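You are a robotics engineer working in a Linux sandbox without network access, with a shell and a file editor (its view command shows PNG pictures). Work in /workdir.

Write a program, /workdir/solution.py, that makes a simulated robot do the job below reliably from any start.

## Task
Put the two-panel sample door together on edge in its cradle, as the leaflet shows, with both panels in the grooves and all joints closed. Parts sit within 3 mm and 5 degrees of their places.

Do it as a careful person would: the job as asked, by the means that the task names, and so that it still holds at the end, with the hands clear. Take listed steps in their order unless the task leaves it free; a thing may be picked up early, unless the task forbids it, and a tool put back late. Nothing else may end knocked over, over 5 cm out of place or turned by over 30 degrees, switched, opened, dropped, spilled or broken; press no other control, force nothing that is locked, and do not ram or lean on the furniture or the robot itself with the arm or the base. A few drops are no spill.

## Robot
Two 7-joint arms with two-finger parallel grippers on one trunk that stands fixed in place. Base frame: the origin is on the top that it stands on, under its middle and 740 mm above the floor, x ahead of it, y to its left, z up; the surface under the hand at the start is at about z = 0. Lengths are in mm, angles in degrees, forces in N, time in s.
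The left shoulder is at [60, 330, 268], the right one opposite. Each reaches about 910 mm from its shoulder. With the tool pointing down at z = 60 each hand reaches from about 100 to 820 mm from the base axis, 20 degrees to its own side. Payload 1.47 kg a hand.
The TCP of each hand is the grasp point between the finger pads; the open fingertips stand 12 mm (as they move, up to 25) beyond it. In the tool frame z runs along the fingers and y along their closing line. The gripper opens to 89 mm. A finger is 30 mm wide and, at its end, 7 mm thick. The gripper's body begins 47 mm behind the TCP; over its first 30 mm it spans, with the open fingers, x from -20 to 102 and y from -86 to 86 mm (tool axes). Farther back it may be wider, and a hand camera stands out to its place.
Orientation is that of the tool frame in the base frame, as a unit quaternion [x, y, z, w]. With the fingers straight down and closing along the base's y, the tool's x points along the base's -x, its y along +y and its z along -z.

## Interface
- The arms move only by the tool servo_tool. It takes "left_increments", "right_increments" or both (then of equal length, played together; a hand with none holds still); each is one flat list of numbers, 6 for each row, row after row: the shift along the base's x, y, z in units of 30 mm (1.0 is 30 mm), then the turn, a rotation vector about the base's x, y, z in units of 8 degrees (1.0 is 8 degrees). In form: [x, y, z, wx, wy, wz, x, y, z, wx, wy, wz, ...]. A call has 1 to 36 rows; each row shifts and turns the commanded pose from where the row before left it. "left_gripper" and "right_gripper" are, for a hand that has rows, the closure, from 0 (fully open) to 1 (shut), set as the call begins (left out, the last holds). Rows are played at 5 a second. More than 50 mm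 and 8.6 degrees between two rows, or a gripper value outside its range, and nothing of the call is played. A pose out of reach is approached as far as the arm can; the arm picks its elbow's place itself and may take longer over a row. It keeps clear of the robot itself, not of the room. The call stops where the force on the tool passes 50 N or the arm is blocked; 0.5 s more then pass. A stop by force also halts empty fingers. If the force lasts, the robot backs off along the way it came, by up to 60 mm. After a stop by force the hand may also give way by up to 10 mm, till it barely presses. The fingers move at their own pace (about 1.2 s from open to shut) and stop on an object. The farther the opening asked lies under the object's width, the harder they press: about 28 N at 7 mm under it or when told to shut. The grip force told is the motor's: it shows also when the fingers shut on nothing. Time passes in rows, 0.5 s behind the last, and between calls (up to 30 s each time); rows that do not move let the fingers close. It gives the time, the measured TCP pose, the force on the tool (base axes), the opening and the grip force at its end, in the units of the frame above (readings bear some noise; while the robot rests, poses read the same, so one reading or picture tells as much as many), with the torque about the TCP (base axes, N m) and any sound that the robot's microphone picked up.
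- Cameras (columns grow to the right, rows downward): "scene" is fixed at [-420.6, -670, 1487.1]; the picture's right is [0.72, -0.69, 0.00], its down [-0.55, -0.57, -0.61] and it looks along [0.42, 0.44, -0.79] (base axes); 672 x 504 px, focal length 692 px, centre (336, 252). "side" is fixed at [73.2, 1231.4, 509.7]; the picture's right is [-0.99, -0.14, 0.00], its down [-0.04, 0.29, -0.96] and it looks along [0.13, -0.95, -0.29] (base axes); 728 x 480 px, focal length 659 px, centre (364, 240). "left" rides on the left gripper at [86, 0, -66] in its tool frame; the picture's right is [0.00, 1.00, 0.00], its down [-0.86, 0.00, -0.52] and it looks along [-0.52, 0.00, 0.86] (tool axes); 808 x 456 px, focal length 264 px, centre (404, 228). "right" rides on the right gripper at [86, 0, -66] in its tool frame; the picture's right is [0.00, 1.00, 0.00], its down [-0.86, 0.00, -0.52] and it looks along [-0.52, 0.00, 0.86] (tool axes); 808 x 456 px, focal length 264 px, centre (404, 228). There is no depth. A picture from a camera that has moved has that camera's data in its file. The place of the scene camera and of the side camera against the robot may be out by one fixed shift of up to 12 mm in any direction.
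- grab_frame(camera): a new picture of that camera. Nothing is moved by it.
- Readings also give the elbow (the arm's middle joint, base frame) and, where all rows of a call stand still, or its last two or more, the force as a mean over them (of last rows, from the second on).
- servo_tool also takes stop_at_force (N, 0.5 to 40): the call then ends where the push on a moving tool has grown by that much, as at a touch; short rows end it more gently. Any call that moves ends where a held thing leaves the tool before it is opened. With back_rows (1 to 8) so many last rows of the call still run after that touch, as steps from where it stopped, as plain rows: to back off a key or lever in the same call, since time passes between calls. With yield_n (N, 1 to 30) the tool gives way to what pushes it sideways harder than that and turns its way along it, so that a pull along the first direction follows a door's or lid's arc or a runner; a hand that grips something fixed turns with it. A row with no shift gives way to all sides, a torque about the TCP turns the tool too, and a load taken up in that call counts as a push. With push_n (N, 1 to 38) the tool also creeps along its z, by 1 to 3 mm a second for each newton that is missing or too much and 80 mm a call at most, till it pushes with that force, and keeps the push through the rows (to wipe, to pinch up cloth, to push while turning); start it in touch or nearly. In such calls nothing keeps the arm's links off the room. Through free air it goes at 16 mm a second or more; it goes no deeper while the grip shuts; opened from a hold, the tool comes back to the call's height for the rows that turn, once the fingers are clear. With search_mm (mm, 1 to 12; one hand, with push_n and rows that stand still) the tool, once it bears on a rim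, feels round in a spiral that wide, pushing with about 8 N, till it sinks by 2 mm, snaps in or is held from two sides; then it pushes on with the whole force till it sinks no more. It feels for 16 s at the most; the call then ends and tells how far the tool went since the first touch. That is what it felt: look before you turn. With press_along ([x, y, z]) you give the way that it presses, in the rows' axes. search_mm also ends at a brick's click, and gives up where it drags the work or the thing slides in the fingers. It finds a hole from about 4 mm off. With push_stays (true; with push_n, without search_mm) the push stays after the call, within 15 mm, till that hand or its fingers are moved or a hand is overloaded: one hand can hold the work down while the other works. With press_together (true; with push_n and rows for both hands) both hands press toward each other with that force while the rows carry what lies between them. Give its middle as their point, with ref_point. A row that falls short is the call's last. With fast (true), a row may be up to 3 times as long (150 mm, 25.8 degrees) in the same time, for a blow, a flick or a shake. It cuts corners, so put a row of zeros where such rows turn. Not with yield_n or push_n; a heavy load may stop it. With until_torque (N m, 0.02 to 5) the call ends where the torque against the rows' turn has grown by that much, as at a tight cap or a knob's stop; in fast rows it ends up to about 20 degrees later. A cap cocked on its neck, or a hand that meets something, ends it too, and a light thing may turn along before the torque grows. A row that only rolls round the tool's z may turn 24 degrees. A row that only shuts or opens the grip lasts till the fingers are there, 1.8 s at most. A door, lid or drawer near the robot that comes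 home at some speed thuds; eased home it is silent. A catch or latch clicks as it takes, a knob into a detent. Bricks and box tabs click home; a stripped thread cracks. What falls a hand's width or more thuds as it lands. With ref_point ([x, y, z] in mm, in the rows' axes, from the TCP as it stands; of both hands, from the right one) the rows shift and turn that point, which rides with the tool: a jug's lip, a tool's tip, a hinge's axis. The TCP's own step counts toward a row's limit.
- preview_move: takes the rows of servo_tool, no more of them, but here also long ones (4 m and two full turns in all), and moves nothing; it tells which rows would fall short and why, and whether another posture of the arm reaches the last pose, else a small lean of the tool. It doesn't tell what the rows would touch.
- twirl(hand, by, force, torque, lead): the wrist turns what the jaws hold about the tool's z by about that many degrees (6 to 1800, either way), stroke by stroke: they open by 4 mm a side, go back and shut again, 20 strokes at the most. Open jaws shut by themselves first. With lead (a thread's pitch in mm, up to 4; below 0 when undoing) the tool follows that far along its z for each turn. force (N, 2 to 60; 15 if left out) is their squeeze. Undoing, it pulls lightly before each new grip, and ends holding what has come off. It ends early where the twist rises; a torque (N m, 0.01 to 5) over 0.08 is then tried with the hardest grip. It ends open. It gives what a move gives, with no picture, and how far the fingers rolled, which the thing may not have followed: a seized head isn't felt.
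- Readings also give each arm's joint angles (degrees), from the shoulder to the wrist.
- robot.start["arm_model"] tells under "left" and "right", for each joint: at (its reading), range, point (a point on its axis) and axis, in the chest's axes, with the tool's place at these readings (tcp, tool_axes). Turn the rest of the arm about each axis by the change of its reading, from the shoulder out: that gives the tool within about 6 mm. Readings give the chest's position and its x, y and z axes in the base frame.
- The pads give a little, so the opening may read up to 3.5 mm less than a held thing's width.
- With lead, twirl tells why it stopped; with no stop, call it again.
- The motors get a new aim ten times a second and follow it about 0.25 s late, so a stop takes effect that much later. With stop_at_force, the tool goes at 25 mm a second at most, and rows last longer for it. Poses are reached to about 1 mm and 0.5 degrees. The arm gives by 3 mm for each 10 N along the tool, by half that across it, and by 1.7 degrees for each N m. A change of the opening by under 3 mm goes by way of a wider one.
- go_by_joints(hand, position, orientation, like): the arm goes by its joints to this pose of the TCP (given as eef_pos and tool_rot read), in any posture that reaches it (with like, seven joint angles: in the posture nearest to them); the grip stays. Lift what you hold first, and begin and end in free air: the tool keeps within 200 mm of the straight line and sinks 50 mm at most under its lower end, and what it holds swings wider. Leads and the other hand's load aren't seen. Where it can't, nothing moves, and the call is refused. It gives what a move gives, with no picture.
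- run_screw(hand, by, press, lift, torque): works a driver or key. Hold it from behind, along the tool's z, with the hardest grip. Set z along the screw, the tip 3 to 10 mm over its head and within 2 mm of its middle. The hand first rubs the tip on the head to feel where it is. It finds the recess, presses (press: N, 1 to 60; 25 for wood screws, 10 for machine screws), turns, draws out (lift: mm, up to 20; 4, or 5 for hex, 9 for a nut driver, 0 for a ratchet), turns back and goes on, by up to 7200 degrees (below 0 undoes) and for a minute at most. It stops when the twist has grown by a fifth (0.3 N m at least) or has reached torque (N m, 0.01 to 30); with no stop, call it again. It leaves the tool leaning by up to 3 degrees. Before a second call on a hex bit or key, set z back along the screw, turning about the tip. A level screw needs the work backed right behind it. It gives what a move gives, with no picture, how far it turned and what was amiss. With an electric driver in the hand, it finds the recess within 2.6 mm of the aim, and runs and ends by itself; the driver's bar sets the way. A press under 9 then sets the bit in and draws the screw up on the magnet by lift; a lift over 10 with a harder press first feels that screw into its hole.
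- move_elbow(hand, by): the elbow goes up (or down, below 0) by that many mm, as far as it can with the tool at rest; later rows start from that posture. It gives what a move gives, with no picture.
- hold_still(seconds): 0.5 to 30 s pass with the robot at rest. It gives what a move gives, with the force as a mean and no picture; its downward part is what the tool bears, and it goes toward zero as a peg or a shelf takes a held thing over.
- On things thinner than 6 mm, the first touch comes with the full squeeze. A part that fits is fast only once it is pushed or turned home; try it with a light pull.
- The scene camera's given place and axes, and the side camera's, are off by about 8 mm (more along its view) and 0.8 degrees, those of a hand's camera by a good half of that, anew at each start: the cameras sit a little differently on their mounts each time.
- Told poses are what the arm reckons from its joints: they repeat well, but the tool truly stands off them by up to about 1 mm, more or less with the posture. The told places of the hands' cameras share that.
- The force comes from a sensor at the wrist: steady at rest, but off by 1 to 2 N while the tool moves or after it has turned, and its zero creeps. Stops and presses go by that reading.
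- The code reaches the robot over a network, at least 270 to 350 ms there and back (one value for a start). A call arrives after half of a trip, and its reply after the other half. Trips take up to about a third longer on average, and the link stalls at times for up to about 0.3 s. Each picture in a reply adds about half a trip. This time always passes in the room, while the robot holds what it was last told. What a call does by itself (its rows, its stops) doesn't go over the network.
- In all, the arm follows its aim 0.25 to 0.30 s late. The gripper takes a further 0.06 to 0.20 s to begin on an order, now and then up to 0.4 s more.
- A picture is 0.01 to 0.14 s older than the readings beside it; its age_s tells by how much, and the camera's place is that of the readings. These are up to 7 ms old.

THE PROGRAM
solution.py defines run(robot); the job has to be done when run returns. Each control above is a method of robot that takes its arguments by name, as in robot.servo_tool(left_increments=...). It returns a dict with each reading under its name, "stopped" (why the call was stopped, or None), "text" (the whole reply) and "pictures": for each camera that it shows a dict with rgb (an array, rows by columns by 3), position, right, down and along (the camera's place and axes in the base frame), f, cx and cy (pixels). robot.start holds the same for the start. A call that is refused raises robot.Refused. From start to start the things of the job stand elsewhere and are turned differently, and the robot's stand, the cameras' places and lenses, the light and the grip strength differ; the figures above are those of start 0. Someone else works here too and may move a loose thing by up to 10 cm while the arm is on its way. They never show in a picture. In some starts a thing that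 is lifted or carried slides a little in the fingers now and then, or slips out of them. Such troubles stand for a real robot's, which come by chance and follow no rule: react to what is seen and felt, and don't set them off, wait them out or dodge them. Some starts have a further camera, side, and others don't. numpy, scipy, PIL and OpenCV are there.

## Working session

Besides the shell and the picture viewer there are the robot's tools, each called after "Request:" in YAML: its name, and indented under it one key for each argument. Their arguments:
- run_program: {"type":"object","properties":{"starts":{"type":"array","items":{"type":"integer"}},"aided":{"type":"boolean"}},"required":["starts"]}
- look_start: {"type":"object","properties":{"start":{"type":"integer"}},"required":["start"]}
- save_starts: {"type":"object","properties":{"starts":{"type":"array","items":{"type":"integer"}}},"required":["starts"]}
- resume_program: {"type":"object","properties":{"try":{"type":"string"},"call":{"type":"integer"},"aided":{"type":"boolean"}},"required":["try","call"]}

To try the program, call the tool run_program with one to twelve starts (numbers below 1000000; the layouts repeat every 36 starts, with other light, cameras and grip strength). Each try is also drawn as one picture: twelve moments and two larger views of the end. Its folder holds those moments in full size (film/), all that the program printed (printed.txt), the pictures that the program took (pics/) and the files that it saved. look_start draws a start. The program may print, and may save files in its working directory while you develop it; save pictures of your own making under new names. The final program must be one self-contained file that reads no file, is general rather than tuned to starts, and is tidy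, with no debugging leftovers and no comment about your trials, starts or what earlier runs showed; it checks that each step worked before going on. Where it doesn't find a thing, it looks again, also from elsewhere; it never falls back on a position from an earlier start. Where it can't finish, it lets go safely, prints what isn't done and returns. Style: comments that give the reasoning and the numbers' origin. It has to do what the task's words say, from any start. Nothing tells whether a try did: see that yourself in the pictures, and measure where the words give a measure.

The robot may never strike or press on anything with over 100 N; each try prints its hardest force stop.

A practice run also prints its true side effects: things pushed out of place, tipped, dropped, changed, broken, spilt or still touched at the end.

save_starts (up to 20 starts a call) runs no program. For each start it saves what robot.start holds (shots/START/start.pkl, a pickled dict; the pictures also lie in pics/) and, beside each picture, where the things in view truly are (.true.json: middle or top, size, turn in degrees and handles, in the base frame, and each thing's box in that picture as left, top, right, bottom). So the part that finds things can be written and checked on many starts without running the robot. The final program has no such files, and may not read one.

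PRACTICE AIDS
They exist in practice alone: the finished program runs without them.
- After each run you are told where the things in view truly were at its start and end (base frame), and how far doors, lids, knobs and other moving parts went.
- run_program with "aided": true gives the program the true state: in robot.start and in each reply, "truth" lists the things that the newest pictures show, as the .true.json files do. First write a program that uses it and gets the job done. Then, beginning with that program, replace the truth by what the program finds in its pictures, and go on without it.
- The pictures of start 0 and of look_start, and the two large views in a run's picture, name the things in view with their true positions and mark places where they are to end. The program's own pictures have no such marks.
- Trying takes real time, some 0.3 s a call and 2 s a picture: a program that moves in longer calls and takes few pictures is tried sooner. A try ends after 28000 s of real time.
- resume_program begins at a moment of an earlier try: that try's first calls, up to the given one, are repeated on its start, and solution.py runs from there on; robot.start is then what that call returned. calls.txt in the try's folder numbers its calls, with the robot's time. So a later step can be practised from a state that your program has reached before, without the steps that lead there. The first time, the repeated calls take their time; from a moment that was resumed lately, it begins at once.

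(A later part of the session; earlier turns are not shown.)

View /workdir/v/a.png

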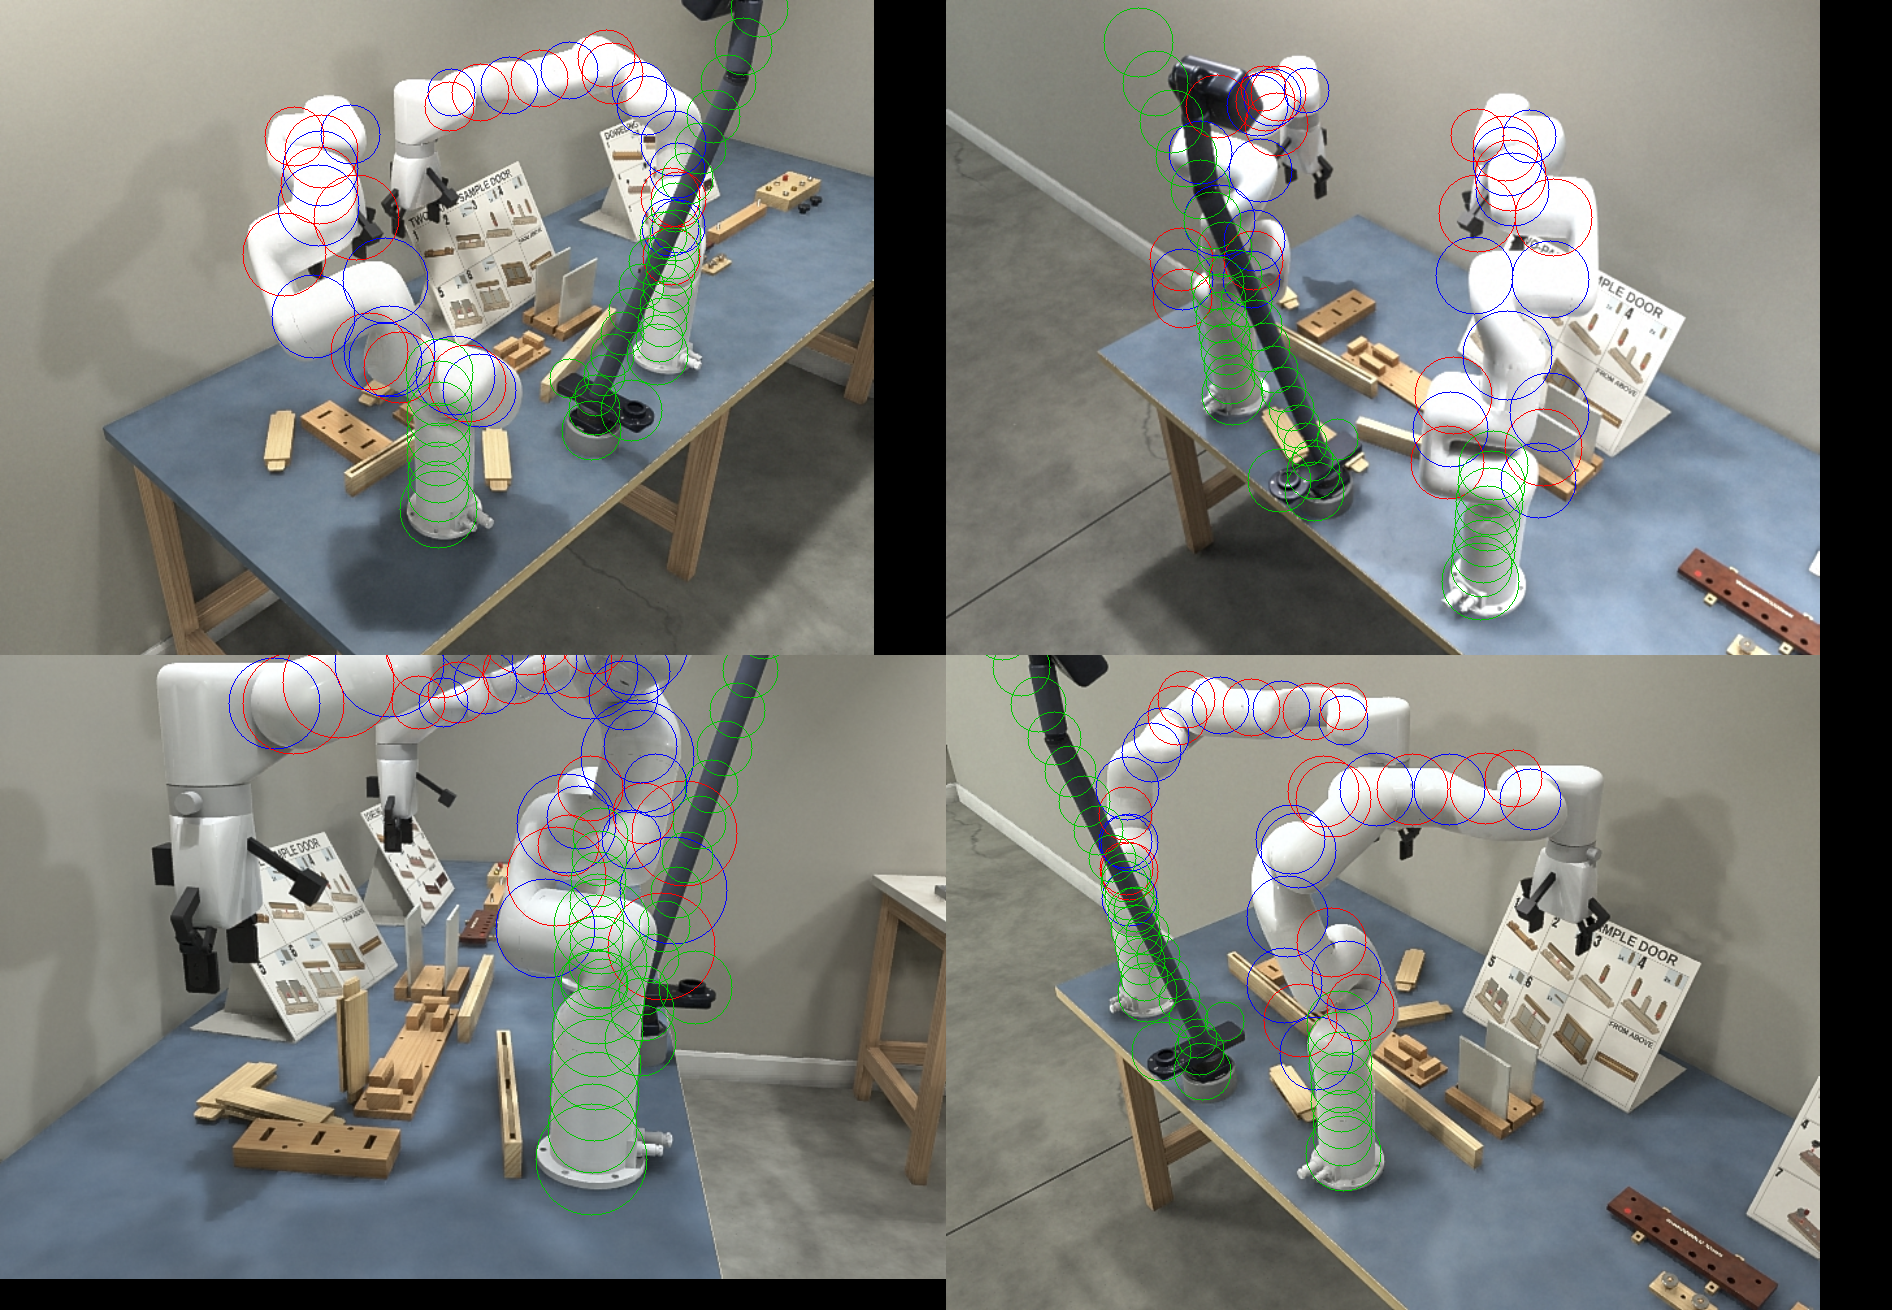

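```bash
cd /workdir && ls -la && cat build.py && cat src/1_geometry.py
```

```text
total 96
drwxr-xr-x  9 agent agent  4096 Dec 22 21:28 .
drwxr-xr-x 22 root  root   4096 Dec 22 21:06 ..
-rw-r--r--  1 agent agent  1745 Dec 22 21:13 base.py
-rw-r--r--  1 agent agent   542 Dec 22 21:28 build.py
-rw-r--r--  1 agent agent  1881 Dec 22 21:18 expl.py
-rw-r--r--  1 agent agent  2333 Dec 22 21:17 kin.py
-rw-r--r--  1 agent agent 23578 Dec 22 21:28 lib.py
drwxr-xr-x  2 agent agent  4096 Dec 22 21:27 meas
-rw-r--r--  1 agent agent   704 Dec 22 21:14 mont.py
drwxr-xr-x  2 agent agent  4096 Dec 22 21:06 pics
drwxr-xr-x  8 agent agent  4096 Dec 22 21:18 runs
drwxr-xr-x 38 agent agent  4096 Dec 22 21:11 shots
-rw-r--r--  1 agent agent  7645 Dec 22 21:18 solution.py
drwxr-xr-x  2 agent agent  4096 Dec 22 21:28 src
drwxr-xr-x  3 agent agent  4096 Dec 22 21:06 start0
-rw-r--r--  1 agent agent  1666 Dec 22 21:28 t1.py
drwxr-xr-x  2 agent agent  4096 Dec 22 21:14 v
import sys,glob,re
final='final' in sys.argv
extra=[a for a in sys.argv[1:] if a.endswith('.py')]
parts=[open(f).read().rstrip('\n') for f in sorted(glob.glob('/workdir/src/*.py')) if not (final and f.endswith('dev.py'))]
text='\n\n\n'.join(parts)+'\n'
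if final: text=''.join(l for l in text.splitlines(True) if not l.rstrip().endswith('# DEV'))
else: open('/workdir/lib.py','w').write(text)
for e in extra: text+='\n\n'+open(e).read()
if 'lib' not in sys.argv: open('/workdir/solution.py','w').write(text)
compile(text,'solution.py','exec')
"""Put the two-panel sample door together in its cradle."""
import itertools

import cv2
import numpy as np
from scipy.spatial import ConvexHull
from scipy.spatial.transform import Rotation


# ----------------------------------------------------------------------------------------------
# Geometry. Lengths are in mm and angles in degrees; a pose is a 4 x 4 matrix.
# ----------------------------------------------------------------------------------------------

EX, EY, EZ = np.eye(3)


def turn(axis, degrees):
    """Rotation matrix about a unit axis; a stack of them for an array of angles."""
    k = np.array([[0, -axis[2], axis[1]], [axis[2], 0, -axis[0]], [-axis[1], axis[0], 0]])
    angle = np.radians(np.asarray(degrees, float))[..., None, None]
    return np.eye(3) + np.sin(angle) * k + (1 - np.cos(angle)) * (k @ k)


def pose(place=(0, 0, 0), axes=np.eye(3)):
    place, axes = np.asarray(place, float), np.asarray(axes, float)
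    result = np.zeros(np.broadcast_shapes(place.shape[:-1], axes.shape[:-2]) + (4, 4))
    result[..., :3, :3], result[..., :3, 3], result[..., 3, 3] = axes, place, 1
    return result


def inverse(frame):
    return np.linalg.inv(frame)


def carry(frame, points):
    """Points (n, 3) given in a frame, or in each of a stack of frames, in the outer frame."""
    return points @ np.swapaxes(frame[..., :3, :3], -1, -2) + frame[..., None, :3, 3]


def shifted(frame, by):
    return pose(by) @ frame


def nudge(six):
    """The pose for a shift and a rotation vector."""
    six = np.asarray(six, float)
    return pose(six[..., :3], Rotation.from_rotvec(six[..., 3:], degrees=True).as_matrix())


def difference(start, end):
    """Shift and rotation vector, in the outer frame's axes, that lead from one pose to another."""
    spin = Rotation.from_matrix(end[:3, :3] @ start[:3, :3].T).as_rotvec(degrees=True)
    return np.r_[end[:3, 3] - start[:3, 3], spin]


def length(vectors):
    return np.sqrt((np.asarray(vectors) ** 2).sum(-1))


def unit(vectors):
    return vectors / (length(vectors)[..., None] + 1e-12)


def apart(start, end):
    """Distance and angle between two poses."""
    six = difference(start, end)
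    return length(six[:3]), length(six[3:])


def wrap(degrees):
    return (degrees + 180) % 360 - 180


def both(half):
    return -half, half


def grid(xs, ys, zs):
    """All combinations of the coordinates: for three pairs, the corners of a box."""
    return np.array(list(itertools.product(xs, ys, zs)), float)


def bearing(azimuth, elevation):
    return turn(EZ, azimuth) @ turn(EY, -elevation) @ EX


class Shape:
    """A union of convex solids, each given by its corners, with points strung along its edges.

    boxes: corner sets whose bounds stand for the shape in collision checks.
    half_turns: the axes about which a half turn leaves the shape as it was.
    """

    def __init__(self, solids, boxes=None, half_turns=(), spacing=4):
        self.corners = np.concatenate(solids)
        self.low, self.high = self.corners.min(0), self.corners.max(0)
        self.boxes = [(box.min(0), box.max(0)) for box in boxes or solids]
        self.twins = [pose()] + [pose(axes=turn(axis, 180)) for axis in half_turns]
        self.faces = [np.unique(ConvexHull(s).equations.round(5), axis=0) for s in solids]
        samples = []
        for solid, faces in zip(solids, self.faces):
            lies_on = np.abs(solid @ faces[:, :3].T + faces[:, 3]) < 0.02
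            for i, j in itertools.combinations(range(len(solid)), 2):
                if (lies_on[i] & lies_on[j]).sum() >= 2 and length(solid[j] - solid[i]) > 5:
                    samples.append(self._sample_edge(solid[i], solid[j], spacing))
        self.points, self.tangents, self.outward = map(np.concatenate, zip(*samples))

    def _sample_edge(self, a, b, spacing):
        """Points of a solid's edge at which the whole shape has an edge too.

        A small ring round the point tells: on a flat face half of it lies in the air.
        """
        count, tangent = max(1, round(length(b - a) / spacing)), unit(b - a)
        points = a + np.outer((np.arange(count) + 0.5) / count, b - a)
        ring = turn(tangent, np.arange(0, 360, 10)) @ unit(np.cross(tangent, (0.3, 0.5, 0.8)))
        in_air = ~self.holds(points[:, None] + 0.1 * ring)
        keep = in_air.any(1) & (np.abs(in_air.sum(1) - 18) > 2)
        return points[keep], np.tile(tangent, (keep.sum(), 1)), unit(in_air @ ring)[keep]

    def holds(self, points, margin=1e-3):
        return np.any([(points @ f[:, :3].T + f[:, 3] < margin).all(-1) for f in self.faces], 0)

    def hides(self, eye, points):
        """Which lines of sight from the eye to the points pass through the shape."""
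        hidden = np.zeros(len(points), bool)
        for faces in self.faces:
            rate = faces[:, :3] @ (points - eye).T + 1e-12
            share = -(faces[:, :3] @ eye + faces[:, 3])[:, None] / rate
            enters = np.where(rate < 0, share, 0).max(0, initial=0)
            hidden |= enters < np.where(rate > 0, share, 1).min(0, initial=1)
        return hidden


# ----------------------------------------------------------------------------------------------
# The kit. All sizes were measured in close pictures of it, to about 0.2 mm. In each part's own
# frame x runs through the door's thickness, y along the stiles and z along the rails.
# ----------------------------------------------------------------------------------------------

HALF_THICK, HALF_WIDE = 9.5, 22.5       # stiles and rails are cut from 19 x 45 stock
HALF_GROOVE, GROOVE_DEPTH = 3.65, 8.0
STILE_END, RAIL_PITCH = 170.0, 147.5    # from the stile's middle to its end and outer mortises
SHOULDER, TENON_TIP = 65.0, 86.0        # from the rail's middle
HALF_PANEL = np.array([3.0, 58.0, 72.0])
CRADLE_FLOOR, CHEEK_TOP = 12.0, 36.0


def make_cradle():
    """A board with two pairs of cheeks and two end stops, each with a 3 x 6 lead-in."""
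    solids = [grid(both(37.5), both(195), (0, CRADLE_FLOOR))]
    cheek = np.r_[grid([9.9], (85, 145), (CRADLE_FLOOR, 30)), grid([12.9], (85, 145), [CHEEK_TOP]),
                  grid([30], (85, 145), (CRADLE_FLOOR, CHEEK_TOP))]
    stop = np.r_[grid(both(22), [170.5], (CRADLE_FLOOR, 28)), grid(both(22), [173.5], [34]),
                 grid(both(22), [190], (CRADLE_FLOOR, 34))]
    for end in both(1):
        solids += [cheek * (-1, end, 1), cheek * (1, end, 1), stop * (1, end, 1)]
    return Shape(solids, half_turns=[EZ], spacing=6)


def make_slotted_block():
    cuts = (-90, -63.7), (-56.3, -3.7), (3.7, 56.3), (63.7, 90)
    solids = [grid(both(90), side, (0, 26)) for side in ((-35, -15), (15, 35))]
    solids += [grid(xs, both(15), (0, 26)) for xs in cuts]
    return Shape(solids, [np.concatenate(solids)], [EZ], spacing=6)


def make_rack():
    solids = [grid(xs, both(70), (6, 26)) for xs in ((-58, -35.8), both(28.2), (35.8, 58))]
    solids.append(grid(both(58), both(70), (0, 6)))
    return Shape(solids, half_turns=[EZ], spacing=6)


def make_stile():
    """The groove opens toward +z; it holds three mortises, 30 long and 24 deep."""
    last, groove, wide = RAIL_PITCH + 15, both(HALF_GROOVE), both(HALF_WIDE)
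    solids = [grid(groove, both(last), (-HALF_WIDE, HALF_WIDE - 24))]
    for side in both(1):
        solids += [grid((HALF_GROOVE, HALF_THICK), both(STILE_END), wide) * (side, 1, 1),
                   grid(groove, (last, STILE_END), wide) * (1, side, 1),
                   grid(groove, (15, last - 30), (HALF_WIDE - 24, HALF_WIDE - GROOVE_DEPTH))
                   * (1, side, 1)]
    return Shape(solids, [np.concatenate(solids)], [EZ])


def make_rail(grooved_sides, half_turns):
    """grooved_sides: the signs of y at which the rail's edge has a groove."""
    long = both(SHOULDER)
    core = [side * (HALF_WIDE - GROOVE_DEPTH * (side in grooved_sides)) for side in both(1)]
    face = grid((HALF_GROOVE, HALF_THICK), both(HALF_WIDE), long)
    body = [face, face * (-1, 1, 1), grid(both(HALF_GROOVE), core, long)]
    tenon = np.r_[grid(both(3.3), both(14.6), (SHOULDER, TENON_TIP - 4)),
                  grid(both(1.6), both(12.5), [TENON_TIP])]
    tenons = [tenon, tenon * (1, 1, -1)]
    return Shape(body + tenons, [np.concatenate(body)] + tenons, half_turns, spacing=3)


def make_panel():
    """A board whose upper and lower edges are eased from 6 to 3.6 over their last 4."""
    thick, wide, tall = HALF_PANEL
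    solid = np.r_[grid(both(thick), both(wide), both(tall - 4)),
                  grid(both(1.8), both(wide), both(tall))]
    return Shape([solid], half_turns=[EX, EY, EZ])


CRADLE, BLOCK, RACK = make_cradle(), make_slotted_block(), make_rack()
STILE, PANEL = make_stile(), make_panel()
RAIL = make_rail((), [EX, EY, EZ])      # any rail, as long as its grooves haven't been seen
END_RAIL, TWIN_RAIL = make_rail((1,), [EY]), make_rail((-1, 1), [EX, EY, EZ])
RAILS = RAIL, END_RAIL, TWIN_RAIL
# The leaflet is an A3 board that leans back by 28 degrees; its frame lies at its lower edge.
LEAFLET = Shape([carry(pose(axes=turn(EY, 28)), grid((0, 3), both(210), (2, 299)))], spacing=10)


class Body:
    """A thing on the table and the pose at which it was last seen."""

    def __init__(self, shape, where):
        self.shape, self.pose = shape, where
        self.grooves = np.zeros(2)      # rails: evidence of a groove at -y and at +y

    @property
    def place(self):
        return self.pose[:3, 3]

    def points(self):
        return carry(self.pose, self.shape.points)
```

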